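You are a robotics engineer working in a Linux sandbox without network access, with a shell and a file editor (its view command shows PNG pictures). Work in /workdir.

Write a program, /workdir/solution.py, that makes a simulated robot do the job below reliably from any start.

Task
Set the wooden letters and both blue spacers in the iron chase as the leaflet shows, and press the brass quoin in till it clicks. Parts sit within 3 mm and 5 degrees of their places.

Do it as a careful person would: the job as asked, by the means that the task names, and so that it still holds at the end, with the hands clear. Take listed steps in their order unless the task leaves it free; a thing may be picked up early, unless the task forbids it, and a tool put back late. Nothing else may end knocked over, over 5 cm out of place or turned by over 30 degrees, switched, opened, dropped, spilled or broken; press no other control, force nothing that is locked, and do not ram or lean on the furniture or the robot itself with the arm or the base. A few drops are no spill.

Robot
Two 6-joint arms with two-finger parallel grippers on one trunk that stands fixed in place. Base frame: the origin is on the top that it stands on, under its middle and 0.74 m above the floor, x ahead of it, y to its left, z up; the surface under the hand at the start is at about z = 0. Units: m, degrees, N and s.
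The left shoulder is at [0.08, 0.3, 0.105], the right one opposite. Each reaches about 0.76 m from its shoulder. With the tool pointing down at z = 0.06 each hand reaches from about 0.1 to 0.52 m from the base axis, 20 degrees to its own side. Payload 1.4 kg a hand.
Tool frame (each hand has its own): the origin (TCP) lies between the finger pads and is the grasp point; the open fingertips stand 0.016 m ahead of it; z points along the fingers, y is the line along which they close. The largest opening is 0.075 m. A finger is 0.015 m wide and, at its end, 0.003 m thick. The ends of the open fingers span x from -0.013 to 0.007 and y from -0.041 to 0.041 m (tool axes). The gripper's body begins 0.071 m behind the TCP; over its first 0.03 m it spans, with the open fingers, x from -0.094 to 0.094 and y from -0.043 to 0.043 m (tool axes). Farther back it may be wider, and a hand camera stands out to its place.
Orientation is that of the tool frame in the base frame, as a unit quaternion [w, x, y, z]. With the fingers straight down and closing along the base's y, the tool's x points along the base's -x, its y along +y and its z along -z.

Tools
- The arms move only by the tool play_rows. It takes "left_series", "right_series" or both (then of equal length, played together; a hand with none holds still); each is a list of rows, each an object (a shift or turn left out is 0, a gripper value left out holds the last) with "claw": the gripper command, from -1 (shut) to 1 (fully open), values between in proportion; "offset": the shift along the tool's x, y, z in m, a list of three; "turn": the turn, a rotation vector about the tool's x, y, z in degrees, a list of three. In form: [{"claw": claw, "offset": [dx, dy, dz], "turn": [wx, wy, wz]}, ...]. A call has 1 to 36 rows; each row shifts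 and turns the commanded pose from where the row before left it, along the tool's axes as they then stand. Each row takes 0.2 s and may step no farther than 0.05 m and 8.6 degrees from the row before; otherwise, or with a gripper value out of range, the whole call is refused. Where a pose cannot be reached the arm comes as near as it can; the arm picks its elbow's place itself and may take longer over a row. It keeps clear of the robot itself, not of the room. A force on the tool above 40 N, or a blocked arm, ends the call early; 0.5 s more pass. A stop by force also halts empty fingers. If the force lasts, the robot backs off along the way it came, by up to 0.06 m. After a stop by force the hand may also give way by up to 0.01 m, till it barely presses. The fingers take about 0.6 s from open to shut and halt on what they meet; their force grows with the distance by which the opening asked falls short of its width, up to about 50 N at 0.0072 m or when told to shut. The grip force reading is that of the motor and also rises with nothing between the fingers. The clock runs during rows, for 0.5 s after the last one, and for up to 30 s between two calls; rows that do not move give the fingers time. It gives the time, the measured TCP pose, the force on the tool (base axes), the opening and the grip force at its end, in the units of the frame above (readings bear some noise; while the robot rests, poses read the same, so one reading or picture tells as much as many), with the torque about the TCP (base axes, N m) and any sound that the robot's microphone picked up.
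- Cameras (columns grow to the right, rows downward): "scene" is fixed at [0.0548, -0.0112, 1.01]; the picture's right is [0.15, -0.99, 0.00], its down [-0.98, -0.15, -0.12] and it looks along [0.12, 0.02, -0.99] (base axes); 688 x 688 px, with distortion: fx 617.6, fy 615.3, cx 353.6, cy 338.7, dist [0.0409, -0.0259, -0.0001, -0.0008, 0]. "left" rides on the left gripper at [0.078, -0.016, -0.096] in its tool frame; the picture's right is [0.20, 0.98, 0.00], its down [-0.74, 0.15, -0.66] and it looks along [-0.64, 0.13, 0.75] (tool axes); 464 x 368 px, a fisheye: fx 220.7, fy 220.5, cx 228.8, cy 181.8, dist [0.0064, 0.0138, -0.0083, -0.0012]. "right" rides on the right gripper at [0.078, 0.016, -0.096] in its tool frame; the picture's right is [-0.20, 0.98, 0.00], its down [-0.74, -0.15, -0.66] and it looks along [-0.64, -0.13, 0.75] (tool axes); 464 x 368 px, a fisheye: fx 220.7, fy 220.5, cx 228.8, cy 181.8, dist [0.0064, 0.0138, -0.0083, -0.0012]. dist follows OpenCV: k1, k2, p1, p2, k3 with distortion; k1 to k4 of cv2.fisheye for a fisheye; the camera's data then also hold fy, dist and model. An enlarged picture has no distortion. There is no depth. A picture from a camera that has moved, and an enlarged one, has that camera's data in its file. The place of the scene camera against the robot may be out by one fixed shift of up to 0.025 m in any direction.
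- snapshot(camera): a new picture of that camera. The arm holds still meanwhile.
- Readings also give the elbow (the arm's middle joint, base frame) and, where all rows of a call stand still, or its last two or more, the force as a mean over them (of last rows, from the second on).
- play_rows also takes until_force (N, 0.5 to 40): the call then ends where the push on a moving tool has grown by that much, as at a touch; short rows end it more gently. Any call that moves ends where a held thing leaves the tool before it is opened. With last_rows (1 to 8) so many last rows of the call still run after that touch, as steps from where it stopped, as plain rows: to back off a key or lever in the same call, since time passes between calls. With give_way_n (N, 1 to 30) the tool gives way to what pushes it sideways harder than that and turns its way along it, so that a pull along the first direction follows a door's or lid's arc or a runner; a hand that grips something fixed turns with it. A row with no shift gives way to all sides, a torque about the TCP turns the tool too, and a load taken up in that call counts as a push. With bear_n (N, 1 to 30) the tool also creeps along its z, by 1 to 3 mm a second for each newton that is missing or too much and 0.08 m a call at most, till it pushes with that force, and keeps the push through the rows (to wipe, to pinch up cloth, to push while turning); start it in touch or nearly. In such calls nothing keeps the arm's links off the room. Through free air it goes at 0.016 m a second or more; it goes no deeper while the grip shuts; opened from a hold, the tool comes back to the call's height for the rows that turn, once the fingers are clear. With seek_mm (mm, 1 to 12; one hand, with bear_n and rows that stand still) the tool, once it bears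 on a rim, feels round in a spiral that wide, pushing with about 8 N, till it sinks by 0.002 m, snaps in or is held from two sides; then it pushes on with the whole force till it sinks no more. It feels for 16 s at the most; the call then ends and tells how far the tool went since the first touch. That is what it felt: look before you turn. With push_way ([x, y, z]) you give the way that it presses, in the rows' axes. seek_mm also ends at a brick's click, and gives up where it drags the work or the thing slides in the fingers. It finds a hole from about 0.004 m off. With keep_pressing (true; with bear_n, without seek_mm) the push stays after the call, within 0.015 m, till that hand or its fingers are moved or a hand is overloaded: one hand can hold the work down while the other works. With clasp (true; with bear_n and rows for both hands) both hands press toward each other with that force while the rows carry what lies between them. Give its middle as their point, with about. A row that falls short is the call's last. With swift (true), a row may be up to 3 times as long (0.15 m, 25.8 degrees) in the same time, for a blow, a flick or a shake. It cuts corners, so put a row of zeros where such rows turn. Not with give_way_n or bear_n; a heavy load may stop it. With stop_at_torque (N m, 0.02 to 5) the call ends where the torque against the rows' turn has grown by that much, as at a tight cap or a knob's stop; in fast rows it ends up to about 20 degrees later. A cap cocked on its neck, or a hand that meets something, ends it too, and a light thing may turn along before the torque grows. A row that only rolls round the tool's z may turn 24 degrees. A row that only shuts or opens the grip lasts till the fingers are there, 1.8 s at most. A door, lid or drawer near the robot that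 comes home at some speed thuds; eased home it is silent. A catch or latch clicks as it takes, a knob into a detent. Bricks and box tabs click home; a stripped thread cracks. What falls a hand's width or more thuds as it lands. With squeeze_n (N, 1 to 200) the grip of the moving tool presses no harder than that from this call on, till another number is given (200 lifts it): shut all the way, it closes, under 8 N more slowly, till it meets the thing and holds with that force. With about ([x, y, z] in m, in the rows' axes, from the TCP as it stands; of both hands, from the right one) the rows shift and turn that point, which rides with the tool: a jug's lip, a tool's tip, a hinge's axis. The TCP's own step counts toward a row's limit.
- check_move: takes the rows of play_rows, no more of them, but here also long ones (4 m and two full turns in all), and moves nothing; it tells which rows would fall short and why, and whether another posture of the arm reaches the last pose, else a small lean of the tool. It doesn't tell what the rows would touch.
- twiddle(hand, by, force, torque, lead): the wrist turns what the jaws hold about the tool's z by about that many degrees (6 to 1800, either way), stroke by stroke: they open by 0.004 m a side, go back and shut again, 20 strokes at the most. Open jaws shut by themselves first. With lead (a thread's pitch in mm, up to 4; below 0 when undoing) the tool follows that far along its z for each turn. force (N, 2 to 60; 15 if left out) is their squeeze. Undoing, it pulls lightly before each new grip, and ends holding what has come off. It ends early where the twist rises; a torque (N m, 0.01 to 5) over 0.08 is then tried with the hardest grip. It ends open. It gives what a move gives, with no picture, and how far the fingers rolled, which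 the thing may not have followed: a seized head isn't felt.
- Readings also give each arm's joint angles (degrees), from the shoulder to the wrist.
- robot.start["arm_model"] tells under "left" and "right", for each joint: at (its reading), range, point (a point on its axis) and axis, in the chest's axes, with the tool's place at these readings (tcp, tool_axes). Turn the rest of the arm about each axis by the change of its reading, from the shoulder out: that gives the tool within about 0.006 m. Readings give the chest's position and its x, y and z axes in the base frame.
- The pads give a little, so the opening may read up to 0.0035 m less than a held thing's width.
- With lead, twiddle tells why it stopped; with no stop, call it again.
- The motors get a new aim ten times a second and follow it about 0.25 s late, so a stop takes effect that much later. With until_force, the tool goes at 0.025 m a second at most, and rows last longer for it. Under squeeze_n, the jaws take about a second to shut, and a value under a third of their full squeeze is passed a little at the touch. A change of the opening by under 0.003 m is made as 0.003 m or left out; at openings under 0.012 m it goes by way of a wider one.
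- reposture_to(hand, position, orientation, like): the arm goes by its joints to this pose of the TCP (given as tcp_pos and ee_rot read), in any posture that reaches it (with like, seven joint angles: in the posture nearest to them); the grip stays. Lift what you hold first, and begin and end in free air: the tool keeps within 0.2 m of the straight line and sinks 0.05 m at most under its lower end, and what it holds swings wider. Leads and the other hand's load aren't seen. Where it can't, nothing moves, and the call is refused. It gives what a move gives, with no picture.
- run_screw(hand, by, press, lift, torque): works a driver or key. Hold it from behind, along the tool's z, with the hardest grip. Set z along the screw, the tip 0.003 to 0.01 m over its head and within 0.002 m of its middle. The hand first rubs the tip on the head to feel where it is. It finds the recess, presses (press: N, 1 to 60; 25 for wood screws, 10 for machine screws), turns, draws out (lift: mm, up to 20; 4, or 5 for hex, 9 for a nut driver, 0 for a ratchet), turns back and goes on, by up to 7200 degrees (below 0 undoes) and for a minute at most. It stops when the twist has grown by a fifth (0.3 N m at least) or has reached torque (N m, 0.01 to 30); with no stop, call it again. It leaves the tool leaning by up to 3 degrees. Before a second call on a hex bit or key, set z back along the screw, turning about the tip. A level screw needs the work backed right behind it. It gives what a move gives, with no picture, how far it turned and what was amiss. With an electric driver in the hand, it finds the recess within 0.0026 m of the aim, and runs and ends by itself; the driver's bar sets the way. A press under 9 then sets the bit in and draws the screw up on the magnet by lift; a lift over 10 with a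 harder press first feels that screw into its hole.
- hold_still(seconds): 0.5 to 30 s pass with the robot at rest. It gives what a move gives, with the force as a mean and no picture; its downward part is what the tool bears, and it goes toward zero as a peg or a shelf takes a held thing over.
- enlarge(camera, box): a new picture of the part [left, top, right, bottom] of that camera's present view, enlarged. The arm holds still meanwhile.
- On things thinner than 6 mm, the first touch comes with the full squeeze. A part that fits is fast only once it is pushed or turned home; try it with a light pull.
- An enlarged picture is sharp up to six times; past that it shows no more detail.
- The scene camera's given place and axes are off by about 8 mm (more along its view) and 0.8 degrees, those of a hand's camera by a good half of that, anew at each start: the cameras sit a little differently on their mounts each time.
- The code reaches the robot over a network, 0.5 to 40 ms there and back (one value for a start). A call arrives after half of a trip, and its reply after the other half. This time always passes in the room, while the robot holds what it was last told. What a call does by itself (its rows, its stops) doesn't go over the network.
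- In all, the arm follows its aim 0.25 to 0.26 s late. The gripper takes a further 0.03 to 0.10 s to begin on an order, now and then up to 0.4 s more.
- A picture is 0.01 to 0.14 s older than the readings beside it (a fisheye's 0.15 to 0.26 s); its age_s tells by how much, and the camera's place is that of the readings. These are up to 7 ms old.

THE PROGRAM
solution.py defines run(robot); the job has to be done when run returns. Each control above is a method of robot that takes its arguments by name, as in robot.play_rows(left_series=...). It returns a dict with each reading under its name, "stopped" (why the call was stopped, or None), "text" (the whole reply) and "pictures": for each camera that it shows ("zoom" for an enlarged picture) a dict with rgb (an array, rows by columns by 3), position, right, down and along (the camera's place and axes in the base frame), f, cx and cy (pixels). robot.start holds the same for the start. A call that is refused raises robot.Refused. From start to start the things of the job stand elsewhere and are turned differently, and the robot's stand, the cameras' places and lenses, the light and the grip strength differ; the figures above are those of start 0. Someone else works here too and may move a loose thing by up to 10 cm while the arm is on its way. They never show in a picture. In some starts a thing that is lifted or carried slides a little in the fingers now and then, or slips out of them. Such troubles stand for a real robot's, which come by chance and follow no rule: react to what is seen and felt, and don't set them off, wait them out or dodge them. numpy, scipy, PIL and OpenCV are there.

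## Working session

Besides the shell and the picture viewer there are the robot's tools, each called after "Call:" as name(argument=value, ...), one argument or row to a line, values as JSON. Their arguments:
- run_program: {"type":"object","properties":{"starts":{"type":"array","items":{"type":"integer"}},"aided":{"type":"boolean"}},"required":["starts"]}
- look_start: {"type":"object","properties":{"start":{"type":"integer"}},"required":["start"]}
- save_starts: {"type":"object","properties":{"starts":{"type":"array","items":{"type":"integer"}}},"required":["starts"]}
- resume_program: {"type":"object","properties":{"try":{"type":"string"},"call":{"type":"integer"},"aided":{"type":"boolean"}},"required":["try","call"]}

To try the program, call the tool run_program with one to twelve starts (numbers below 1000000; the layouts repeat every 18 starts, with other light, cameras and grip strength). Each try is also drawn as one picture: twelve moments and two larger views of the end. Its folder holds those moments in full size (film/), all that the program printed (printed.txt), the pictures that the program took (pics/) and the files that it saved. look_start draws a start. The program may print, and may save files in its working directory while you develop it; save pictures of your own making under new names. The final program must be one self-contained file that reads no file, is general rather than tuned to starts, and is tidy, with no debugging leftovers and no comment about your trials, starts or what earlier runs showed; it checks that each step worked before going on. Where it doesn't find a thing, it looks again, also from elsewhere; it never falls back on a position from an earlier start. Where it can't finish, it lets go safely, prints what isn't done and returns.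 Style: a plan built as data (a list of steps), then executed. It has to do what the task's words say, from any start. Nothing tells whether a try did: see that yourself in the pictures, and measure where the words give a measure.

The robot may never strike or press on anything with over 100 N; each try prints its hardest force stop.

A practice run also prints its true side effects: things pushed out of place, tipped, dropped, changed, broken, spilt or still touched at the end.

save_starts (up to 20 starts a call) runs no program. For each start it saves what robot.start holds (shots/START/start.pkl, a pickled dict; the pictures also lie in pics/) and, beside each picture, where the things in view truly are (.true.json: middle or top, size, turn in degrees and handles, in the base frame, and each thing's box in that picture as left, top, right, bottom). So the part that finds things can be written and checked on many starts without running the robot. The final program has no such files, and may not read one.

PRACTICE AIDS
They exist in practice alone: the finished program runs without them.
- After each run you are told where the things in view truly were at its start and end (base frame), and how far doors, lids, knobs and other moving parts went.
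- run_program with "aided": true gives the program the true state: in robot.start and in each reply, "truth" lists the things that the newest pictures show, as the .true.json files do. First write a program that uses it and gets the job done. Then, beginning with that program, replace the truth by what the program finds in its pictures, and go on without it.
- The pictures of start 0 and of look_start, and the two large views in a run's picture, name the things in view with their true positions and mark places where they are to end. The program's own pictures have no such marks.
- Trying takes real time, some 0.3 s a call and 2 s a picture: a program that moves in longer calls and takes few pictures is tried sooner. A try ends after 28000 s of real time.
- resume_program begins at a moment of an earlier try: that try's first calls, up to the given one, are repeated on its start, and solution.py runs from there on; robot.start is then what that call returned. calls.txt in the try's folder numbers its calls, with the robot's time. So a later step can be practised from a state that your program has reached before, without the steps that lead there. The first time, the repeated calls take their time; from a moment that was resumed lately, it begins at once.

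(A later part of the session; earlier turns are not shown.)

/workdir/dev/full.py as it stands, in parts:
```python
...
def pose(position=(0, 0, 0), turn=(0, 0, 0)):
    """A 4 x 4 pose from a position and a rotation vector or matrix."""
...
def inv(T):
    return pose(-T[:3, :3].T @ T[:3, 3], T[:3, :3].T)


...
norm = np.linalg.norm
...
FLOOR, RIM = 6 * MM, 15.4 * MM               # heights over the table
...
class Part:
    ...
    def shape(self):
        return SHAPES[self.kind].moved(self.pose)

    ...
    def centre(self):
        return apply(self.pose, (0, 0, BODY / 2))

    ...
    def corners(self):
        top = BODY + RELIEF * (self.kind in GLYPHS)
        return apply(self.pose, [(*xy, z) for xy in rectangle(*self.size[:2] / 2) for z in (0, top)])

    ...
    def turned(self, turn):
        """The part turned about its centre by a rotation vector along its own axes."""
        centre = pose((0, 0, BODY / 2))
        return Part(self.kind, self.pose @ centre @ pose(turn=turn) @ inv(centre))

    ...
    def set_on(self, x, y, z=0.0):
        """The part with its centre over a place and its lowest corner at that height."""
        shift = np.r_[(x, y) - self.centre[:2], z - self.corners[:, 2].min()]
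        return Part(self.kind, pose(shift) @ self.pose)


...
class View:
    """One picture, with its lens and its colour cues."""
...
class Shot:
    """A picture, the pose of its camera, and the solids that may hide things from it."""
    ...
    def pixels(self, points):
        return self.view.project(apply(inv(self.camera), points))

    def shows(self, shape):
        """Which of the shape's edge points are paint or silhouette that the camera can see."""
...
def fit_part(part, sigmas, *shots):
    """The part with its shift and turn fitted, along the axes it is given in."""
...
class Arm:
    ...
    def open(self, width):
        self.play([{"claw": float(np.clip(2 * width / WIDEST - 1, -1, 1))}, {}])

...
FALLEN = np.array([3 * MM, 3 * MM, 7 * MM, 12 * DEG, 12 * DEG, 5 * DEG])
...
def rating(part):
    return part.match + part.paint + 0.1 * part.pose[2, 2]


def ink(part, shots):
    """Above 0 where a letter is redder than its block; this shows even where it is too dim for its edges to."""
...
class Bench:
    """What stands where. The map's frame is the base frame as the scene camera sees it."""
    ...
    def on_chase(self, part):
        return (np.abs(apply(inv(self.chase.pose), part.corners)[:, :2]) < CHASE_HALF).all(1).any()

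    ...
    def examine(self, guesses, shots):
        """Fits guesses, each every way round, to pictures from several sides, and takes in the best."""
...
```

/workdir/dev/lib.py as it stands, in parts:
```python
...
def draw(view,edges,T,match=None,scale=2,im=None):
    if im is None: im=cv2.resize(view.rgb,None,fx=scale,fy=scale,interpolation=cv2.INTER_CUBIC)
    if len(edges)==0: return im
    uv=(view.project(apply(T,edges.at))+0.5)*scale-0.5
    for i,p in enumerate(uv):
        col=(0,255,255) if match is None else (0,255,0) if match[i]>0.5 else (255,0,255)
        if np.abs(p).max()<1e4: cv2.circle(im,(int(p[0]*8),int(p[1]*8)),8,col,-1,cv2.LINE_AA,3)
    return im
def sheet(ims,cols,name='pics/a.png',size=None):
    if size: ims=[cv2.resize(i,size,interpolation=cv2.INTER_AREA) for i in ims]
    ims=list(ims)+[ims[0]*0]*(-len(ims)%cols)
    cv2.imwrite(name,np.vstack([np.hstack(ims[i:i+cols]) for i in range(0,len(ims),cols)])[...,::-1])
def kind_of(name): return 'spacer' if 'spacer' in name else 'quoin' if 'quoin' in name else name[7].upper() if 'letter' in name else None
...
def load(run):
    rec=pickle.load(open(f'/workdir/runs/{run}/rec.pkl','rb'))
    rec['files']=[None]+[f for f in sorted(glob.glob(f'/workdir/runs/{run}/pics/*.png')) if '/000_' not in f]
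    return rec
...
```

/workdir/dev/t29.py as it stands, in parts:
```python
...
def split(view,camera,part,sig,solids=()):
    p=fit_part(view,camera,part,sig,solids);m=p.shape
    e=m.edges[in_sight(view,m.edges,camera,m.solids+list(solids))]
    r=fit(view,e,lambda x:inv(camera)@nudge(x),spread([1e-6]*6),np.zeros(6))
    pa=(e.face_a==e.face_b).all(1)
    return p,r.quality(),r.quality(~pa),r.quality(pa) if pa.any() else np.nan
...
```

View /workdir/pics/a.png

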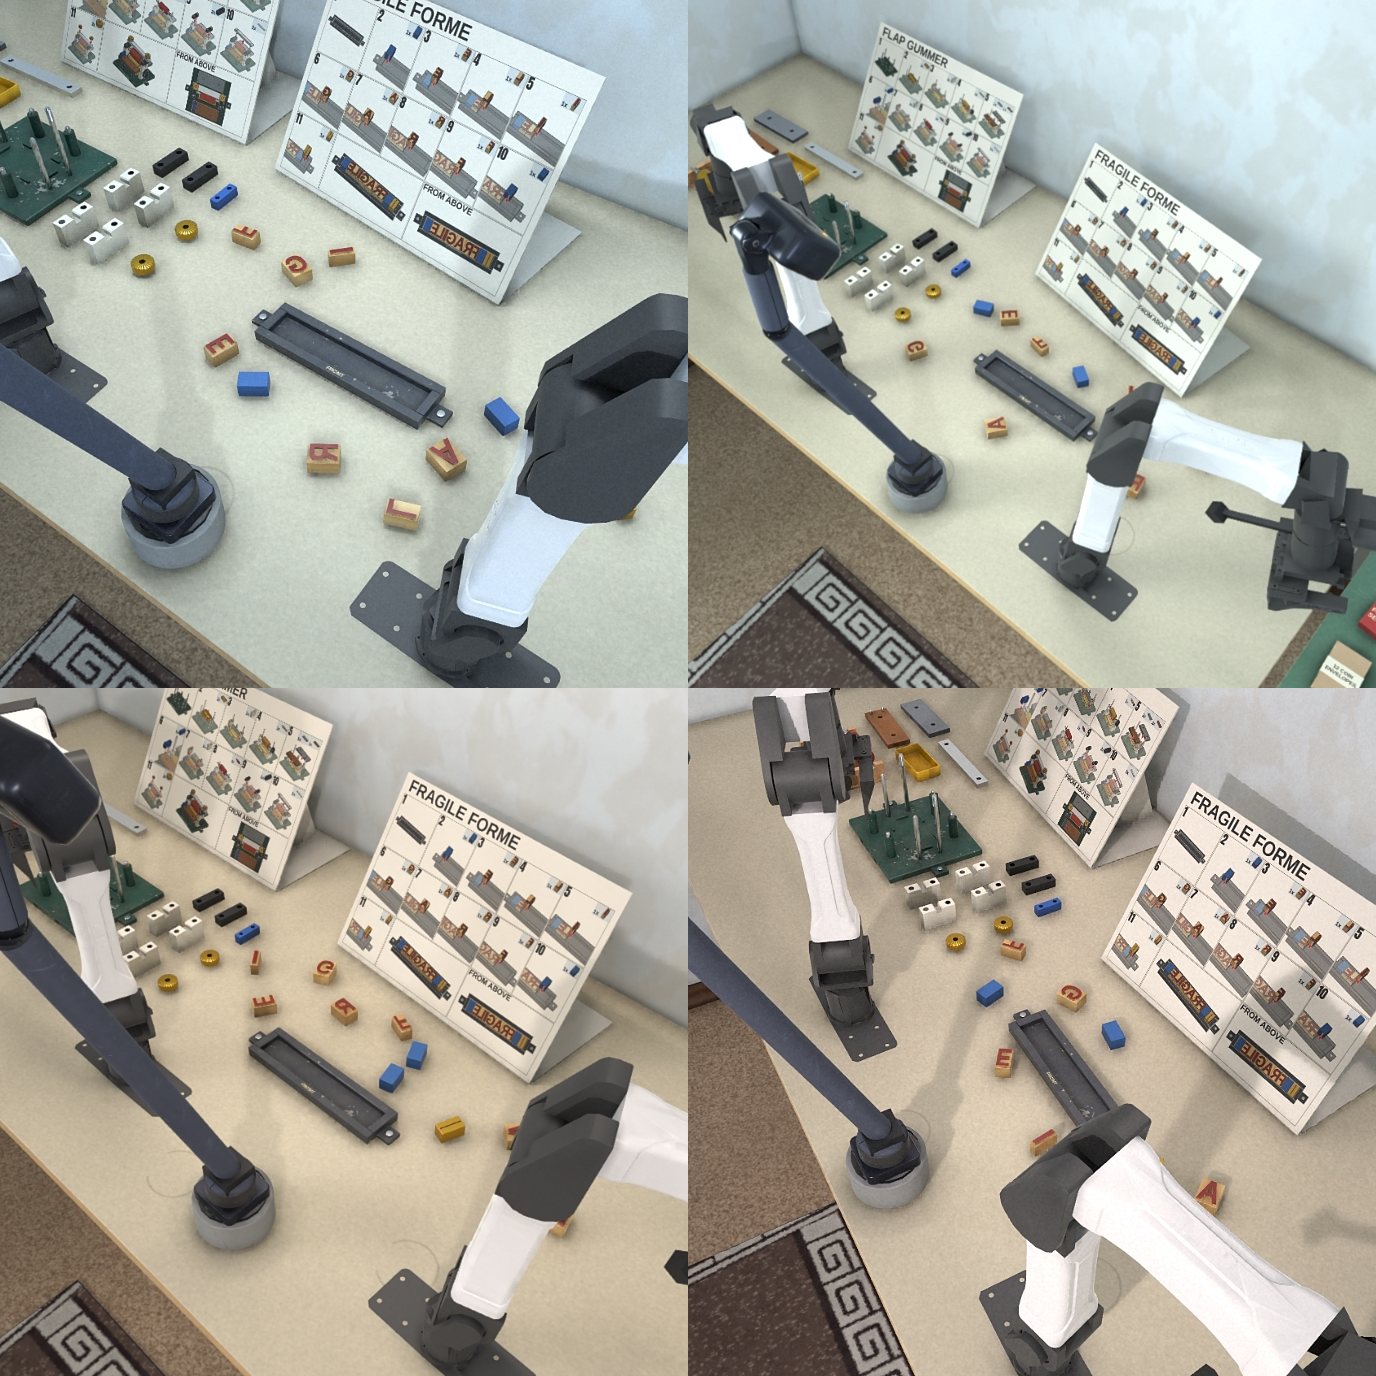

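```bash
cd /workdir && sed -n '329,345p;537,695p' runs/039_start83/dbg.txt | grep -vE "  row|UNSEEN|open" | cut -c1-170
```

```text
[389 424.9 p204] SURVEY loose [('F', 0.82), ('R', 0.68), ('spacer', 0.74)] odd [[('quoin', 0.12), ('quoin', 0.38), ('quoin', 0.33)]]
[393 436.7 p204]   go r [ 329.71 -335.48   85.  ] miss [-1.24  1.66  0.03  0.41  0.07  0.3 ] F [1.3, 0.7, 1.8]
[394 436.7 p205]   locate r 0.9 [-1.74 -3.5   0.16 -0.62  0.16 -0.12]
[397 441.9 p205]   go r [ 273.15 -335.05   85.  ] miss [-0.53  1.29 -0.16 -0.62 -1.46 -0.22] F [1.6, 0.4, 0.7]
[398 441.9 p206]   locate r 1.0 [ 0.2   0.39  0.62  0.18 -0.14  0.02]
[408 442.8 p206]   via 1
[410 449.4 p206]   go r [ 272.72 -391.62   85.  ] miss [-0.56 -0.67 -0.19 -0.04  0.19 -0.22] F [2.0, -0.5, 0.7]
[411 449.4 p207]   locate r 0.75 [-0.52  0.35 -0.19  0.17  0.13  0.03]
[411 449.4 p207] EXAMINE 4 [('quoin', 0.35, 0.0, [-1.0, 0.0, -0.0], 'TRUE err [ 0.65 -0.04 -0.  ] yaw -0.3 tilt 0')]
[425 459.6 p218] SURVEY loose [('F', 0.82), ('R', 0.68), ('spacer', 0.88)] odd []
[662 746.5 p325] SURVEY loose [] odd []
[666 757.0 p325]   go r [ 351.72 -371.72   85.  ] miss [ 0.53  0.09  2.17 -0.1  -0.47 -0.14] F [-0.3, 0.3, 1.3]
[667 757.0 p326]   locate r 0.0 [0. 0. 0. 0. 0. 0.]
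[674 762.8 p330] SURVEY loose [] odd [[('quoin', -0.27), ('quoin', 0.03), ('quoin', 0.3)]]
[678 774.4 p330]   go r [ 335.32 -341.16   85.  ] miss [ 0.27  0.02 -0.41  0.03 -0.13  0.25] F [2.6, -0.3, 0.7]
[679 774.4 p331]   locate r 0.0 [0. 0. 0. 0. 0. 0.]
[682 779.5 p331]   go r [ 278.75 -340.77   85.  ] miss [-0.8  -0.08 -0.87 -0.31 -1.06 -0.24] F [1.4, -0.6, 0.4]
[683 779.5 p332]   locate r 0.0 [0. 0. 0. 0. 0. 0.]
[693 780.5 p332]   via 1
[695 787.1 p332]   go r [ 278.37 -397.34   85.  ] miss [ 0.79 -0.88  0.93  0.28  0.02 -0.35] F [2.1, 0.0, 2.1]
[696 787.1 p333]   locate r 0.0 [0. 0. 0. 0. 0. 0.]
[696 787.1 p333] EXAMINE 4 []
[696 787.1 p333] TROUBLE the quoin was not found
[710 800.1 p343] SURVEY loose [] odd []
[713 809.8 p343]   go r [282.01 -66.06 100.  ] miss [-1.71 -0.21  0.57  0.36  0.38  0.4 ] F [-2.2, -2.9, -2.1]
[714 809.8 p344]   locate r 0.73 [27.22 -6.73  1.91 -2.32  1.62  0.31]
[716 813.5 p344]   go r [232.01 -36.06 100.  ] miss [-0.86 -0.59  0.54 -0.04  0.48  0.06] F [2.4, 1.0, 1.7]
[717 813.5 p345]   locate r 0.69 [ 2.93 -2.12 -1.26 -0.65  0.4   0.09]
[719 818.1 p345]   go r [ 342.01 -116.06  100.  ] miss [-1.92  0.15 -1.1  -0.14 -0.89  0.14] F [-2.7, -0.9, -1.4]
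[720 818.1 p346]   locate r 0.73 [-0.19  1.11  0.94  0.33  0.25  0.03]
[734 826.5 p357] SURVEY loose [] odd []
[738 837.5 p357]   go r [ 351.72 -371.72   85.  ] miss [ 0.3  -0.29  3.81 -0.03 -0.51  0.3 ] F [-0.3, 0.7, 1.3]
[739 837.5 p358]   locate r 0.0 [0. 0. 0. 0. 0. 0.]
[752 843.4 p368] SURVEY loose [] odd []
[756 854.2 p368]   go r [ 351.72 -371.72   85.  ] miss [ 0.65 -1.34  1.96 -0.06 -0.6  -0.  ] F [0.5, 0.5, 1.0]
[757 854.2 p369]   locate r 0.0 [0. 0. 0. 0. 0. 0.]
[770 860.0 p379] SURVEY loose [] odd []
[773 869.6 p379]   go r [282.01 -66.06 100.  ] miss [-3.09 -0.96 -0.17  0.37  0.24  0.1 ] F [-3.1, -2.1, -0.8]
[774 869.6 p380]   locate r 0.73 [27.08 -6.27  2.04 -2.33  1.64  0.36]
[776 873.3 p380]   go r [232.01 -36.06 100.  ] miss [0.39 0.22 0.46 0.14 0.25 0.3 ] F [1.9, 1.7, 0.9]
[777 873.3 p381]   locate r 0.67 [ 2.38 -3.04 -1.7  -0.82  0.43  0.05]
[779 878.0 p381]   go r [ 342.01 -116.06  100.  ] miss [-1.75 -1.15 -0.23  0.63 -0.44 -0.34] F [0.2, 1.0, -1.6]
[780 878.0 p382]   locate r 0.72 [ 0.63 -0.17  0.72  0.16  0.21 -0.04]
[793 886.4 p392] SURVEY loose [] odd []
[797 897.3 p392]   go r [ 351.72 -371.72   85.  ] miss [-0.33 -0.76  2.63 -0.02 -0.27  0.49] F [0.4, 0.3, 2.1]
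[798 897.3 p393]   locate r 0.0 [0. 0. 0. 0. 0. 0.]
[813 903.1 p405] SURVEY loose [] odd []
[817 914.3 p405]   go r [ 351.72 -371.72   85.  ] miss [ 0.58 -0.86  2.   -0.27 -0.38  0.09] F [-0.1, 0.3, 1.5]
[818 914.3 p406]   locate r 0.0 [0. 0. 0. 0. 0. 0.]
[825 920.2 p410] SURVEY loose [] odd [[('quoin', 0.2), ('quoin', 0.36), ('quoin', 0.26)]]
[828 928.6 p410]   go r [282.01 -66.06 100.  ] miss [-2.53 -0.12 -1.21  0.83 -0.42  0.  ] F [-2.0, -2.1, -1.7]
[829 928.6 p411]   locate r 0.73 [27.01 -6.44  1.68 -2.32  1.67  0.3 ]
[831 932.3 p411]   go r [232.01 -36.06 100.  ] miss [-0.1  -0.07 -1.21 -0.3   0.5   0.25] F [1.5, 2.8, 1.2]
[832 932.3 p412]   locate r 0.67 [ 2.8  -2.33 -1.23 -0.69  0.27  0.06]
[834 937.0 p412]   go r [ 342.01 -116.06  100.  ] miss [-2.46 -0.45 -2.12  0.13 -0.09  0.2 ] F [-0.7, 0.6, 0.0]
[835 937.0 p413]   locate r 0.74 [0.36 0.52 0.85 0.22 0.19 0.05]
[842 945.4 p417] SURVEY loose [] odd [[('quoin', 0.18), ('quoin', 0.36), ('quoin', 0.3)]]
[846 957.2 p417]   go r [ 329.28 -335.22   85.  ] miss [ 0.8  -1.58  0.6  -0.11  0.02  0.09] F [2.2, -0.1, 1.3]
[847 957.2 p418]   locate r 0.0 [0. 0. 0. 0. 0. 0.]
[850 962.3 p418]   go r [ 272.71 -335.49   85.  ] miss [-1.18  0.13 -1.34 -0.13 -0.03 -0.01] F [-0.9, 0.1, 0.3]
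[851 962.3 p419]   locate r 0.0 [0. 0. 0. 0. 0. 0.]
[861 963.3 p419]   via 1
[863 969.9 p419]   go r [ 272.99 -392.06   85.  ] miss [ 1.65 -1.04 -0.24 -0.17 -0.16  0.19] F [2.4, -1.0, -0.3]
[864 969.9 p420]   locate r 0.0 [0. 0. 0. 0. 0. 0.]
[864 969.9 p420] EXAMINE 4 []
[864 969.9 p420] TROUBLE the quoin was not found
[879 982.9 p431] SURVEY loose [] odd []
[882 992.4 p431]   go r [282.01 -66.06 100.  ] miss [-2.17 -1.27  0.47  0.29  0.31 -0.4 ] F [-1.0, -2.9, -0.7]
[883 992.4 p432]   locate r 0.74 [27.38 -6.06  1.89 -2.38  1.5   0.4 ]
[885 996.1 p432]   go r [232.01 -36.06 100.  ] miss [-0.29  0.11 -0.63 -0.14  0.27  0.24] F [1.4, 2.7, 0.5]
[886 996.1 p433]   locate r 0.68 [ 2.13 -2.58 -1.4  -0.7   0.45  0.04]
[888 1000.8 p433]   go r [ 342.01 -116.06  100.  ] miss [-3.1  -0.4  -1.55  0.21 -0.16  0.09] F [0.1, 0.2, -1.0]
[889 1000.8 p434]   locate r 0.73 [ 0.09 -0.57  0.74  0.14  0.26 -0.13]
[902 1009.2 p444] SURVEY loose [] odd []
[906 1020.2 p444]   go r [ 351.72 -371.72   85.  ] miss [ 1.72  0.43  2.79 -0.63 -0.6   0.59] F [0.4, 0.2, 1.8]
[907 1020.2 p445]   locate r 0.0 [0. 0. 0. 0. 0. 0.]
[912 1026.0 p447] SURVEY loose [('quoin', 0.69)] odd []
[912 1026.0 p447] PLAN 9 quoin stopover right cost 2.93 0.6 w 20 from [ 313.94 -367.9     0.  ] 135 to [200. -96.   0.] 0 up [0. 0. 1.] [0. 0. 1.] t 3.0
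[916 1040.8 p447]   go r [ 316.06 -365.78   73.  ] miss [ 0.77  0.2   0.69  0.   -0.08  0.37] F [1.7, 0.1, 1.2]
[917 1040.8 p448]   locate r 0.96 [ 1.53  1.72  1.43  0.23 -0.46  0.09]
[917 1040.8 p448]   see quoin [-0.06  0.04  0.    0.    0.   -1.08]
[918 1043.3 p448]   go r [ 316.05 -365.78   43.5 ] miss [ 0.3   0.03  0.64 -0.29  0.01  0.22] F [-0.3, 0.5, 2.2]
[919 1043.3 p449]   locate r 0.9 [ 1.33  0.03 -1.21 -0.06  0.14  0.04]
[919 1043.3 p449]   see quoin [-0.17 -0.09  0.    0.    0.   -0.21]
[920 1045.5 p449]   go r [ 315.89 -365.88   27.5 ] miss [ 0.52 -0.82  0.52 -0.85 -0.81 -0.34] F [0.7, 0.4, 0.5]
[921 1045.5 p450]   locate r 0.78 [ 0.61  0.08 -0.11 -0.02  0.03 -0.03]
[921 1045.5 p450]   see quoin [-0.01 -0.13  0.    0.    0.    1.03]
[923 1048.7 p450] NOTE play_rows stopped in row 9 (right hand): the held thing left the tool; the commanded pose is now the measured one ['stopped in row 9 (right hand): 
[923 1048.7 p450] TROUBLE the right arm stopped: stopped in row 9 (right hand): the held thing left the tool; the commanded pose is now the measured one
[933 1059.5 p454] SURVEY loose [] odd [[('quoin', -0.21), ('quoin', 0.27), ('quoin', 0.14)]]
[937 1070.8 p454]   go r [ 332.63 -352.51   85.  ] miss [ 1.23 -0.54  1.18 -0.24 -0.28  0.15] F [1.8, 0.1, 1.6]
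[938 1070.8 p455]   locate r 0.0 [0. 0. 0. 0. 0. 0.]
[941 1076.0 p455]   go r [ 288.32 -387.69   85.  ] miss [-1.51  0.33  0.92 -0.41 -0.42 -0.25] F [-0.4, -0.3, 0.5]
[942 1076.0 p456]   locate r 0.0 [0. 0. 0. 0. 0. 0.]
[945 1081.1 p456]   go r [ 323.5  -431.99   85.  ] miss [-0.81  0.79  0.62  1.23 -0.21  0.04] F [0.7, -0.6, 0.9]
[946 1081.1 p457]   locate r 0.0 [0. 0. 0. 0. 0. 0.]
[946 1081.1 p457] EXAMINE 4 []
[946 1081.1 p457] TROUBLE the quoin was not found
[954 1094.8 p461] SURVEY loose [] odd [[('quoin', 0.03), ('quoin', 0.15), ('quoin', 0.39)]]
[957 1103.2 p461]   go r [282.01 -66.06 100.  ] miss [-3.11 -1.32 -2.08  0.51 -0.02  0.  ] F [-1.8, -3.5, -0.9]
[958 1103.2 p462]   locate r 0.73 [27.51 -6.56  1.76 -2.25  1.5   0.38]
[960 1107.0 p462]   go r [232.01 -36.06 100.  ] miss [0.65 0.52 0.97 0.02 0.16 0.02] F [2.3, 1.3, 1.3]
[961 1107.0 p463]   locate r 0.68 [ 1.85 -2.28 -1.57 -0.82  0.43  0.13]
[963 1111.7 p463]   go r [ 342.01 -116.06  100.  ] miss [-3.12 -0.68 -0.92 -0.51 -0.36  0.13] F [-2.4, -0.9, -1.0]
[964 1111.7 p464]   locate r 0.73 [-0.2   0.27  1.16  0.31  0.28 -0.15]
[971 1120.1 p468] SURVEY loose [] odd [[('quoin', -0.19), ('quoin', 0.23), ('quoin', 0.14)]]
[975 1130.9 p468]   go r [ 330.4  -354.84   85.  ] miss [ 1.09  0.2   1.68 -0.14  0.04  0.22] F [2.5, -0.2, 0.4]
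[976 1130.9 p469]   locate r 0.0 [0. 0. 0. 0. 0. 0.]
[979 1136.0 p469]   go r [ 285.93 -389.81   85.  ] miss [-0.99  0.04  0.58 -0.24 -0.2   0.13] F [-1.7, -0.1, 0.6]
[980 1136.0 p470]   locate r 0.0 [0. 0. 0. 0. 0. 0.]
[983 1141.1 p470]   go r [ 320.9  -434.28   85.  ] miss [-0.28 -0.5   0.68  0.45  0.08 -0.28] F [-0.4, -0.8, -0.1]
[984 1141.1 p471]   locate r 0.0 [0. 0. 0. 0. 0. 0.]
[984 1141.1 p471] EXAMINE 4 []
[984 1141.1 p471] TROUBLE the quoin was not found
[992 1155.7 p475] SURVEY loose [] odd [[('quoin', -0.2), ('quoin', 0.24), ('quoin', 0.14)]]
```

```bash
cd /workdir && ls dev; python3 - <<'E'
import pickle,numpy as np
np.set_printoptions(precision=3,suppress=True)
s=pickle.load(open('shots/110/start.pkl','rb'))
m=s['arm_model']['right']
for k,v in m.items(): print(k,np.array(v))
E
```

```text
base.py
bundle.py
cal.pkl
d9.pkl
exp_hull.py
exp_self.py
full.py
inj_cramp.py
inj_drop.py
lib.py
meas1.py
meas2.py
mounts.pkl
sets.pkl
sum.sh
t1.py
t10.py
t11.py
t12.py
t13.py
t14.py
t15.py
t16.py
t17.py
t18.py
t19.py
t2.py
t20.py
t21.py
t22.py
t23.py
t24.py
t25.py
t26.py
t27.py
t28.py
t29.py
t3.py
t30.py
t31.py
t32.py
t33.py
t34.py
t35.py
t36.py
t37.py
t38.py
t39.py
t4.py
t40.py
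t41.py
t42.py
t43.py
t44.py
t45.py
t46.py
t47.py
t48.py
t49.py
t5.py
t50.py
t51.py
t52.py
t6.py
t7.py
t8.py
t9.py
z_debug.py
z_exp.py
z_survey.py
at [ 0.5  25.38  0.   73.69 81.48 89.24  0.7 ]
range [[-148.  173.]
 [ -88.  118.]
 [   0.    0.]
 [   2.  175.]
 [ -88.   88.]
 [   2.  178.]
 [-118.  118.]]
point [[ 0.06  -0.3   -0.041]
 [ 0.08  -0.3    0.   ]
 [ 0.08  -0.3    0.   ]
 [ 0.193 -0.299  0.238]
 [ 0.445 -0.297  0.259]
 [ 0.483 -0.296  0.185]
 [ 0.444 -0.296  0.15 ]]
axis [[ 0.     0.     1.   ]
 [-0.009  1.     0.   ]
 [ 0.     0.     0.   ]
 [-0.009  1.     0.   ]
 [-0.009  1.     0.   ]
 [-1.    -0.009  0.01 ]
 [-0.01   0.013 -1.   ]]
slides [False False False False False False False]
tcp [ 0.398 -0.294  0.019]
tool_axes [[-1.     0.004  0.01 ]
 [ 0.004  1.     0.013]
 [-0.01   0.013 -1.   ]]
```

```bash
cd /workdir && grep -l exams dev/t*.py; for f in $(grep -l exams dev/t*.py | tail -2); do echo "--- $f"; cat $f; done; grep -c EXAMINE runs/*/dbg.txt | grep -v ':0'
```

```text
dev/t38.py
dev/t39.py
dev/t40.py
dev/t41.py
dev/t42.py
dev/t44.py
dev/t46.py
--- dev/t44.py
exec(open('dev/lib.py').read())
for kind in ['I','F','L','A','spacer','quoin']:
    for r in rests(kind)[1:3]+rests(kind)[5:]:
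        print(kind,r.pose[2,:3].round(),[(a.pose[2,:3].round().tolist(),len(g),round(g[0].cost,1)) for a,g in ways_on(r)])
r=rests('I')[1]
for g in grips(r,ROLLING):
    if g.axis==1 and g.opening>g.width+0.01:
        out=[]
        for a in r,rests('I')[0]:
            t=a.pose@g.tool;out+=[round(t[2,2],2),round(apply(t,gripper_points(g.opening))[:,2].min()*1000,1)]
        if out[2]<-0.5:print(round(g.cost,1),out)
for a in sys.argv[1:]:
    run,i=a.split(':');rec=load(run);e=rec['exams'][int(i)]
    shots=[Shot(View(p),c,s) for p,c,s in e['shots']]
    G=[Part(*g) for g in e['guesses']]
    b=Bench(None);b.chase=Part('chase',e['chase']);found=[]
    tr=min([t for t in e['truth'] if kind_of(t['name'])==G[0].kind] or [None],key=lambda t:t and norm(G[0].centre-e['shift']-t['centre']))
    for g,flip,k in product(G,(0,np.pi),range(4)):
        p=g.turned((flip,0,0)).turned((0,k*np.pi/2,0)).set_on(*g.centre[:2],FLOOR*b.on_chase(g))
        p=fit_part(p,FALLEN,*shots);q=fit_part(p,FALLEN,*shots);found.append((p,q))
    for k in 0,1:
      print(a,k)
      for p in sorted([f[k] for f in found],key=lambda p:-rating(p)-ink(p,shots))[:5]:
        print('    ',round(p.match,2),round(p.paint,2),round(ink(p,shots),2),p.pose[2,:3].round(2),'low',round(p.corners[:,2].min()*1000,1),(p.middle-e['shift']-tr['centre'])*1000)
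--- dev/t46.py
exec(open('dev/lib.py').read())
for run in sys.argv[1:]:
  rec=load(run)
  for i,e in enumerate(rec.get('exams',[])):
    shots=[Shot(View(p),c,s) for p,c,s in e['shots']]
    G=[Part(*g) for g in e['guesses']]
    b=Bench(None);b.chase=Part('chase',e['chase']);b.extend_row=lambda:0;b.examine(G,shots)
    if not b.parts: print(run,i,'none');continue
    g=b.parts[0]
    tr=min([t for t in e['truth'] if kind_of(t['name'])==g.kind] or [None],key=lambda t:t and norm(g.centre-e['shift']-t['centre']))
    print(run,i,g.kind,round(g.match,2),round(g.paint,2),g.pose[2,:3].round(2),tr and (tr['tilt'],(g.middle-e['shift']-tr['centre'])*1000),flush=True)
runs/023_start12/dbg.txt:1
runs/026_start12/dbg.txt:7
runs/026_start13/dbg.txt:4
runs/026_start2/dbg.txt:5
runs/026_start5/dbg.txt:12
runs/026_start7/dbg.txt:3
runs/026_start9/dbg.txt:7
runs/027_start10/dbg.txt:4
runs/027_start15/dbg.txt:1
runs/027_start2/dbg.txt:9
runs/027_start4/dbg.txt:8
runs/027_start5/dbg.txt:6
runs/027_start7/dbg.txt:1
runs/028_start10/dbg.txt:7
runs/028_start11/dbg.txt:9
runs/028_start14/dbg.txt:6
runs/028_start17/dbg.txt:7
runs/028_start5/dbg.txt:4
runs/028_start7/dbg.txt:6
runs/029_start11/dbg.txt:8
runs/029_start13/dbg.txt:4
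runs/029_start16/dbg.txt:9
runs/029_start2/dbg.txt:7
runs/029_start4/dbg.txt:3
runs/029_start8/dbg.txt:2
runs/032_start28/dbg.txt:3
runs/033_start33/dbg.txt:2
runs/034_start42/dbg.txt:3
runs/035_start52/dbg.txt:1
runs/039_start102/dbg.txt:22
runs/039_start110/dbg.txt:24
runs/039_start79/dbg.txt:5
runs/039_start83/dbg.txt:6
```

```bash
cd /workdir && cat dev/t40.py; cat > dev/t53.py <<'E'
exec(open('dev/lib.py').read())
ims=[]
for a in sys.argv[1:]:
    run,i=a.split(':');rec=load(run);e=rec['exams'][int(i)]
    shots=[Shot(View(p),c,s) for p,c,s in e['shots']]
    G=[Part(*g) for g in e['guesses']]
    b=Bench(None);b.chase=Part('chase',e['chase']);found=[]
    tr=min([t for t in e['truth'] if kind_of(t['name'])==G[0].kind] or [None],key=lambda t:t and norm(G[0].centre-e['shift']-t['centre']))
    print(a,'truth',tr and (tr['tilt'],tr['yaw']),[(g.kind,g.pose[2,:3].round(1),((g.middle-e['shift']-tr['centre'])*1000).round() if tr else None) for g in G])
    for g,flip,k in product(G,(0,np.pi),range(4)):
        p=g.turned((flip,0,0)).turned((0,k*np.pi/2,0)).set_on(*g.centre[:2],FLOOR*b.on_chase(g))
        found.append(fit_part(p,FALLEN,*shots))
    found.sort(key=lambda p:-rating(p)-ink(p,shots))
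    for p in found[:5]:
        print('    ',round(p.match,2),round(p.paint,2),round(ink(p,shots),2),p.pose[2,:3].round(2),'low',round(p.corners[:,2].min()*1000,1),tr and (p.middle-e['shift']-tr['centre'])*1000)
    p=found[0];row=[]
    for s in shots:
        sc=4;im=draw(s.view,p.shape.edges[s.shows(p.shape)],inv(s.camera),scale=sc)
        uv=s.pixels(p.corners);c=uv.mean(0)*sc;h=int(np.ptp(uv,axis=0).max()*sc*0.9)
        row.append(cv2.resize(cv2.getRectSubPix(im,(2*h,2*h),tuple(c.tolist())),(380,380),interpolation=cv2.INTER_AREA))
    ims+=(row+[row[0]*0]*5)[:5]
sheet(ims,5)
E
python3 dev/t53.py 039_start102:0 039_start83:0 039_start83:2 039_start83:4; grep -h EXAMINE runs/039_start110/dbg.txt runs/039_start79/dbg.txt | cut -c1-200
```

```text
exec(open('dev/lib.py').read())
rows=[]
for a in sys.argv[1:]:
    run,i=a.split(':');rec=load(run);e=rec['exams'][int(i)]
    shots=[Shot(View(p),c,s) for p,c,s in e['shots']]
    G=[Part(*g) for g in e['guesses']]
    b=Bench(None);b.chase=Part('chase',e['chase']);b.examine(G,shots);g=(b.parts or G)[0]
    tr=min([t for t in e['truth'] if kind_of(t['name'])==G[0].kind] or [None],key=lambda t:t and norm(G[0].centre-e['shift']-t['centre']))
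    print(a,g.kind,round(g.match,2),round(g.paint,2),g.pose[2,:3].round(2),tr and tr['tilt'])
    ims=[]
    for s in shots:
        sh=g.shape;im=draw(s.view,sh.edges[s.shows(sh)],inv(s.camera),scale=3)
        u,v=(s.pixels(g.centre[None])[0]*3).astype(int);h=int(s.view.f[0]*3*0.035/norm(s.camera[:3,3]-g.centre))
        im=cv2.copyMakeBorder(im,900,900,900,900,0)[v+900-h:v+900+h,u+900-h:u+900+h];ims.append(cv2.resize(im,(220,220),interpolation=cv2.INTER_AREA))
    cv2.putText(ims[0],a[4:],(3,14),0,0.5,(255,255,0))
    rows+=ims+[ims[0]*0]*(5-len(ims))
sheet(rows,5)
039_start102:0 truth (90, 89.0) [('L', array([0., 0., 1.]), array([10., -3., -5.])), ('L', array([-1.,  0.,  0.]), array([ 2.,  5., -6.])), ('L', array([0., 1., 0.]), array([4., 3., 2.]))]
     0.56 0.31 0.4 [0.01 0.03 1.  ] low 5.8 [-0.56 21.56  1.8 ]
     0.38 0.04 0.4 [-0.09 -0.03  1.  ] low 5.0 [-0.66  9.16  1.76]
     0.45 0.0 0.4 [ 0.99  0.1  -0.07] low 6.8 [-1.14  2.1   3.2 ]
     0.35 0.08 0.4 [-0.29 -0.96  0.05] low -7.0 [ 3.45  4.01 -2.31]
     0.32 -0.04 0.4 [0.33 0.94 0.03] low -6.7 [ 2.64  3.63 -2.13]
039_start83:0 truth (0, -46.0) [('quoin', array([0., 0., 1.]), array([-9., -9.,  0.])), ('quoin', array([-1.,  0.,  0.]), array([-10.,   0.,   0.])), ('quoin', array([0., 1., 0.]), array([-5., -6.,  8.]))]
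     0.37 0.0 0 [-1.   -0.03  0.04] low -0.2 [ 0.41 -0.81  0.82]
     0.4 -0.13 0 [-0.01 -0.02  1.  ] low 0.5 [ 0.54 -0.48  0.92]
     0.37 0.0 0 [1.   0.03 0.04] low -0.1 [ 0.41 -0.79  0.84]
     0.39 -0.13 0 [0.01 0.02 1.  ] low 0.5 [ 0.57 -0.46  0.94]
     0.31 0.0 0 [-0.3  -0.95  0.01] low -16.5 [-3.09 -4.09 -6.2 ]
039_start83:2 truth (0, -46.0) [('quoin', array([0., 0., 1.]), array([-13.,  -7.,   0.])), ('quoin', array([-1.,  0.,  0.]), array([-13.,  -2.,   0.])), ('quoin', array([0., 1., 0.]), array([-5., -6.,  8.]))]
     0.29 0.0 0 [ 0.26  0.96 -0.05] low -15.4 [-3.92 -3.09 -4.91]
     0.29 0.0 0 [-0.26 -0.96 -0.05] low -15.4 [-3.92 -3.1  -4.92]
     0.29 -0.04 0 [-0.02 -1.   -0.03] low 1.1 [-5.49 -5.54  9.55]
     0.29 -0.04 0 [ 0.02  1.   -0.03] low 1.1 [-5.5  -5.54  9.57]
     0.3 0.0 0 [ 0.02  0.02 -1.  ] low 1.0 [-11.75  -0.02   1.51]
039_start83:4 truth (90, 135.0) [('quoin', array([0., 0., 1.]), array([ 3., -9.,  0.])), ('quoin', array([-1.,  0.,  0.]), array([  3., -10.,   0.])), ('quoin', array([0., 1., 0.]), array([-9., -9.,  8.]))]
     0.28 0.0 0 [-0.11  0.43 -0.9 ] low -11.3 [ 5.43 -8.12 -3.51]
     0.28 0.0 0 [ 0.11 -0.42 -0.9 ] low -10.9 [ 5.46 -8.16 -3.33]
     0.25 0.0 0 [-0.01 -0.55 -0.84] low -12.8 [ 4.23 -9.28 -4.42]
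     0.24 0.0 0 [ 0.02  0.55 -0.84] low -12.6 [ 4.2  -9.42 -4.15]
     0.29 -0.42 0 [ 0.76 -0.64  0.11] low -14.4 [ 4.83 -8.16 -4.14]
[ 92  98.5 p56] EXAMINE 4 [('I', 0.6, 0.17, [0.0, -0.0, 1.0], 'TRUE err [-0.84 -1.45 -0.6 ] yaw -0.2 tilt 0')]
[119 140.4 p63] EXAMINE 3 [('R', 0.49, 0.01, [0.0, -0.0, 1.0], 'TRUE err [-1.78  0.17 -0.6 ] yaw 0.1 tilt 0')]
[131 167.6 p66] EXAMINE 4 [('I', 0.71, 0.28, [-0.0, 0.0, 1.0], 'TRUE err [-0.87 -1.35 -0.6 ] yaw -0.4 tilt 0')]
[320 393.9 p147] EXAMINE 4 [('quoin', 0.68, 0.22, [-0.0, 0.0, 1.0], 'TRUE err [-1.86  0.51  0.  ] yaw -1.5 tilt 0')]
[392 474.4 p181] EXAMINE 3 [('R', 0.62, 0.13, [-0.0, 0.0, 1.0], 'TRUE err [-1.64  0.23 -0.6 ] yaw 0.2 tilt 0')]
[404 500.7 p184] EXAMINE 4 [('I', 0.72, 0.31, [-0.0, -0.0, 1.0], 'TRUE err [-0.77 -1.32 -0.6 ] yaw -0.5 tilt 0')]
[430 537.5 p190] EXAMINE 3 [('R', 0.62, 0.15, [0.0, -0.0, 1.0], 'TRUE err [-1.67  0.23 -0.6 ] yaw 0.1 tilt 0')]
[457 569.4 p198] EXAMINE 3 [('R', 0.63, 0.14, [0.0, -0.0, 1.0], 'TRUE err [-1.66  0.22 -0.6 ] yaw 0.2 tilt 0')]
[469 596.0 p201] EXAMINE 4 [('I', 0.71, 0.29, [-0.0, -0.0, 1.0], 'TRUE err [-0.81 -1.36 -0.6 ] yaw -0.4 tilt 0')]
[490 633.8 p209] EXAMINE 4 [('I', 0.64, 0.22, [0.0, 0.0, 1.0], 'TRUE err [-0.85 -1.36 -0.6 ] yaw -0.5 tilt 0')]
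[510 666.1 p216] EXAMINE 4 [('I', 0.7, 0.26, [0.0, 0.0, 1.0], 'TRUE err [-0.91 -1.2  -0.6 ] yaw -0.7 tilt 0')]
[708 874.7 p317] EXAMINE 3 [('R', 0.63, 0.1, [0.0, 0.0, 1.0], 'TRUE err [-1.64  0.22 -0.6 ] yaw 0.1 tilt 0')]
[837 1019.7 p381] EXAMINE 3 [('R', 0.66, 0.15, [-0.0, 0.0, 1.0], 'TRUE err [-1.63  0.23 -0.6 ] yaw 0.1 tilt 0')]
[909 1103.4 p413] EXAMINE 3 [('R', 0.62, 0.1, [0.0, -0.0, 1.0], 'TRUE err [-1.69  0.24 -0.6 ] yaw 0.2 tilt 0')]
[960 1154.2 p437] EXAMINE 3 [('R', 0.65, 0.16, [-0.0, 0.0, 1.0], 'TRUE err [-1.52  0.26 -0.6 ] yaw 0.1 tilt 0')]
[986 1189.0 p443] EXAMINE 3 [('R', 0.75, 0.3, [0.0, -0.0, 1.0], 'TRUE err [-1.6   0.24 -0.6 ] yaw 0.1 tilt 0')]
[1012 1224.4 p449] EXAMINE 3 [('R', 0.74, 0.26, [-0.0, -0.0, 1.0], 'TRUE err [-1.64  0.24 -0.6 ] yaw 0.1 tilt 0')]
[1063 1274.4 p473] EXAMINE 3 [('R', 0.63, 0.11, [0.0, -0.0, 1.0], 'TRUE err [-1.82  0.21 -0.6 ] yaw 0.2 tilt 0')]
[1114 1323.3 p497] EXAMINE 3 [('R', 0.66, 0.16, [0.0, -0.0, 1.0], 'TRUE err [-1.61  0.23 -0.6 ] yaw 0.2 tilt 0')]
[1165 1372.6 p521] EXAMINE 3 [('R', 0.69, 0.18, [0.0, 0.0, 1.0], 'TRUE err [-1.67  0.22 -0.6 ] yaw 0.1 tilt 0')]
[1215 1425.2 p544] EXAMINE 3 [('R', 0.67, 0.17, [-0.0, -0.0, 1.0], 'TRUE err [-1.67  0.23 -0.6 ] yaw 0.3 tilt 0')]
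[1264 1477.4 p567] EXAMINE 3 [('R', 0.68, 0.19, [-0.0, 0.0, 1.0], 'TRUE err [-1.59  0.23 -0.6 ] yaw 0.2 tilt 0')]
[1356 1572.2 p616] EXAMINE 3 [('R', 0.73, 0.23, [0.0, -0.0, 1.0], 'TRUE err [-1.78  0.19 -0.6 ] yaw 0.2 tilt 0')]
[1407 1622.0 p640] EXAMINE 3 [('R', 0.68, 0.17, [0.0, 0.0, 1.0], 'TRUE err [-1.77  0.19 -0.6 ] yaw 0.1 tilt 0')]
[100 101.3 p55] EXAMINE 4 [('L', 0.44, -0.12, [0.0, -0.0, 1.0], 'TRUE err [-0.51 -2.67 -0.6 ] yaw -0.0 tilt 0')]
[259 289.7 p137] EXAMINE 4 []
[380 431.5 p192] EXAMINE 3 []
[388 444.2 p194] EXAMINE 3 []
[400 463.6 p197] EXAMINE 4 []
```

View /workdir/pics/a.png

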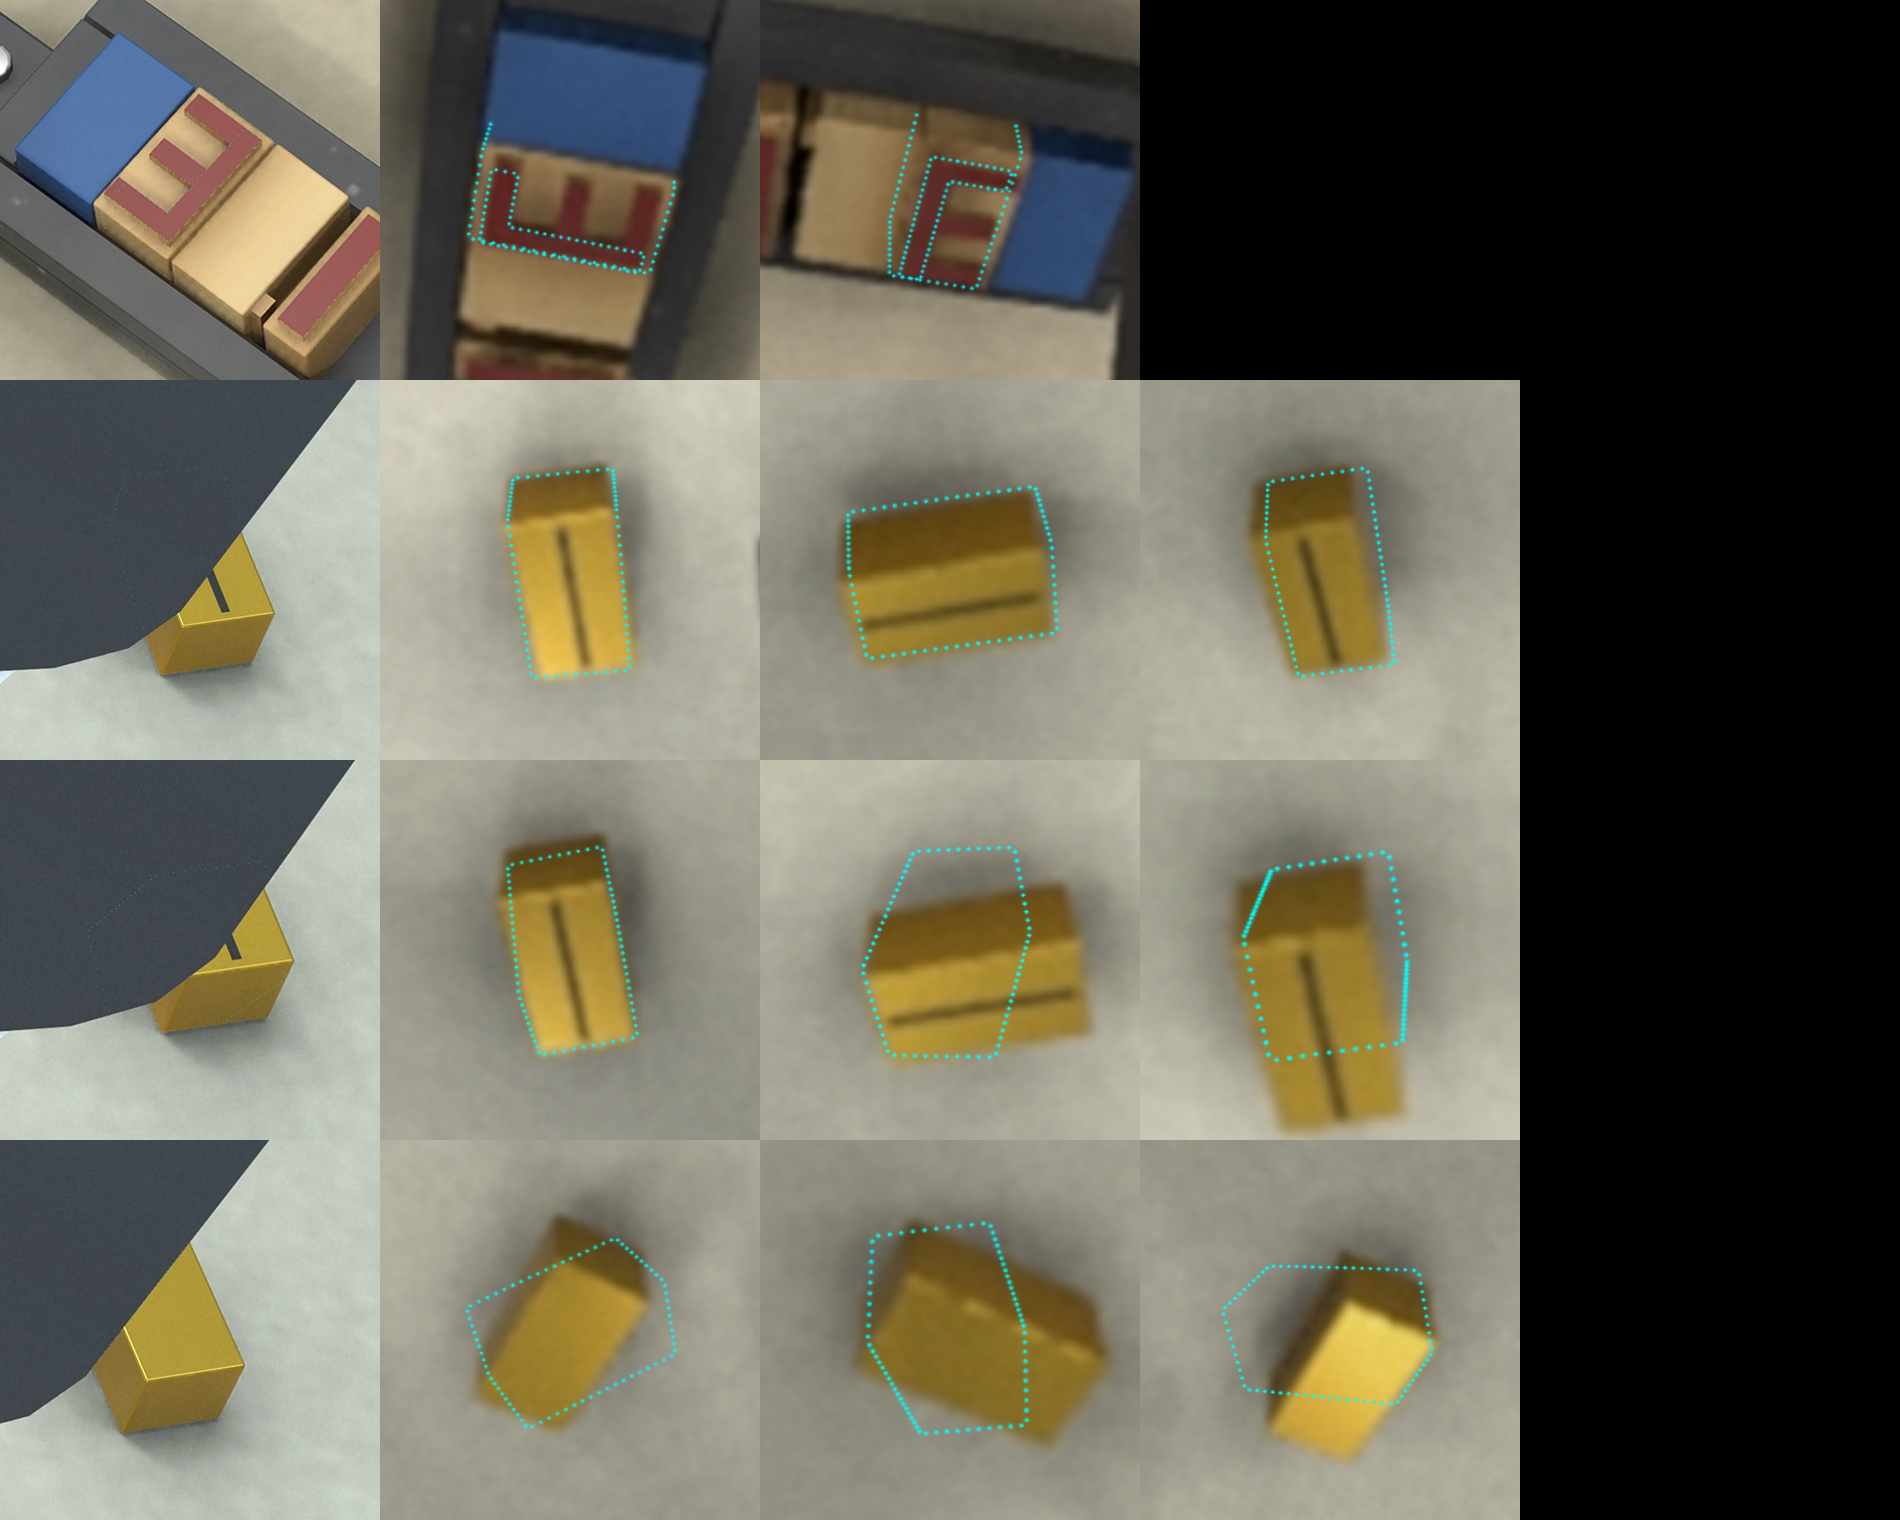

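```bash
cd /workdir && cat > dev/t54.py <<'E'
# regression of examine: t54.py OUT [half]
exec(open('dev/lib.py').read())
import os
out={}
runs=sorted(d.split('/')[-2] for d in glob.glob('runs/0*/rec.pkl') if 'EXAMINE' in open(d[:-7]+'dbg.txt').read())
for run in runs[int(sys.argv[2])::2]:
  rec=load(run)
  for i,e in enumerate(rec.get('exams',[])):
    if run.startswith('039_start1') and i>5 or run.endswith('102') and i>1: continue
    try:shots=[Shot(View(p),c,s) for p,c,s in e['shots']]
    except Exception as x: print(run,'old');break
    G=[Part(*g) for g in e['guesses']]
    b=Bench(None);b.chase=Part('chase',e['chase']);b.extend_row=lambda:0
    b.loose=[Part(*t) for t in [l for l in rec['looks'] if l['n']<=e['n']][-1]['things'][1:]];n=len(b.loose)
    t0=time.process_time();b.examine(G,shots);dt=time.process_time()-t0
    g=b.loose[n] if len(b.loose)>n else None
    ts=[t for t in e['truth'] if kind_of(t['name']) in [x.kind for x in G]]
    tr=min(ts or [None],key=lambda t:t and norm(G[0].centre-e['shift']-t['centre']))
    out[run,i]=dict(g=g and (g.kind,g.pose,g.match,g.paint),tr=tr,err=g and tr and (g.middle-e['shift']-tr['centre'])*1000,dt=dt)
pickle.dump(out,open(f'/tmp/{sys.argv[1]}{sys.argv[2]}.pkl','wb'))
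E
export OMP_NUM_THREADS=1 OPENBLAS_NUM_THREADS=1; time (python3 dev/t54.py old 0 & python3 dev/t54.py old 1; wait)
```

```text
real	8m27.640s
user	15m36.824s
sys	0m3.757s
```

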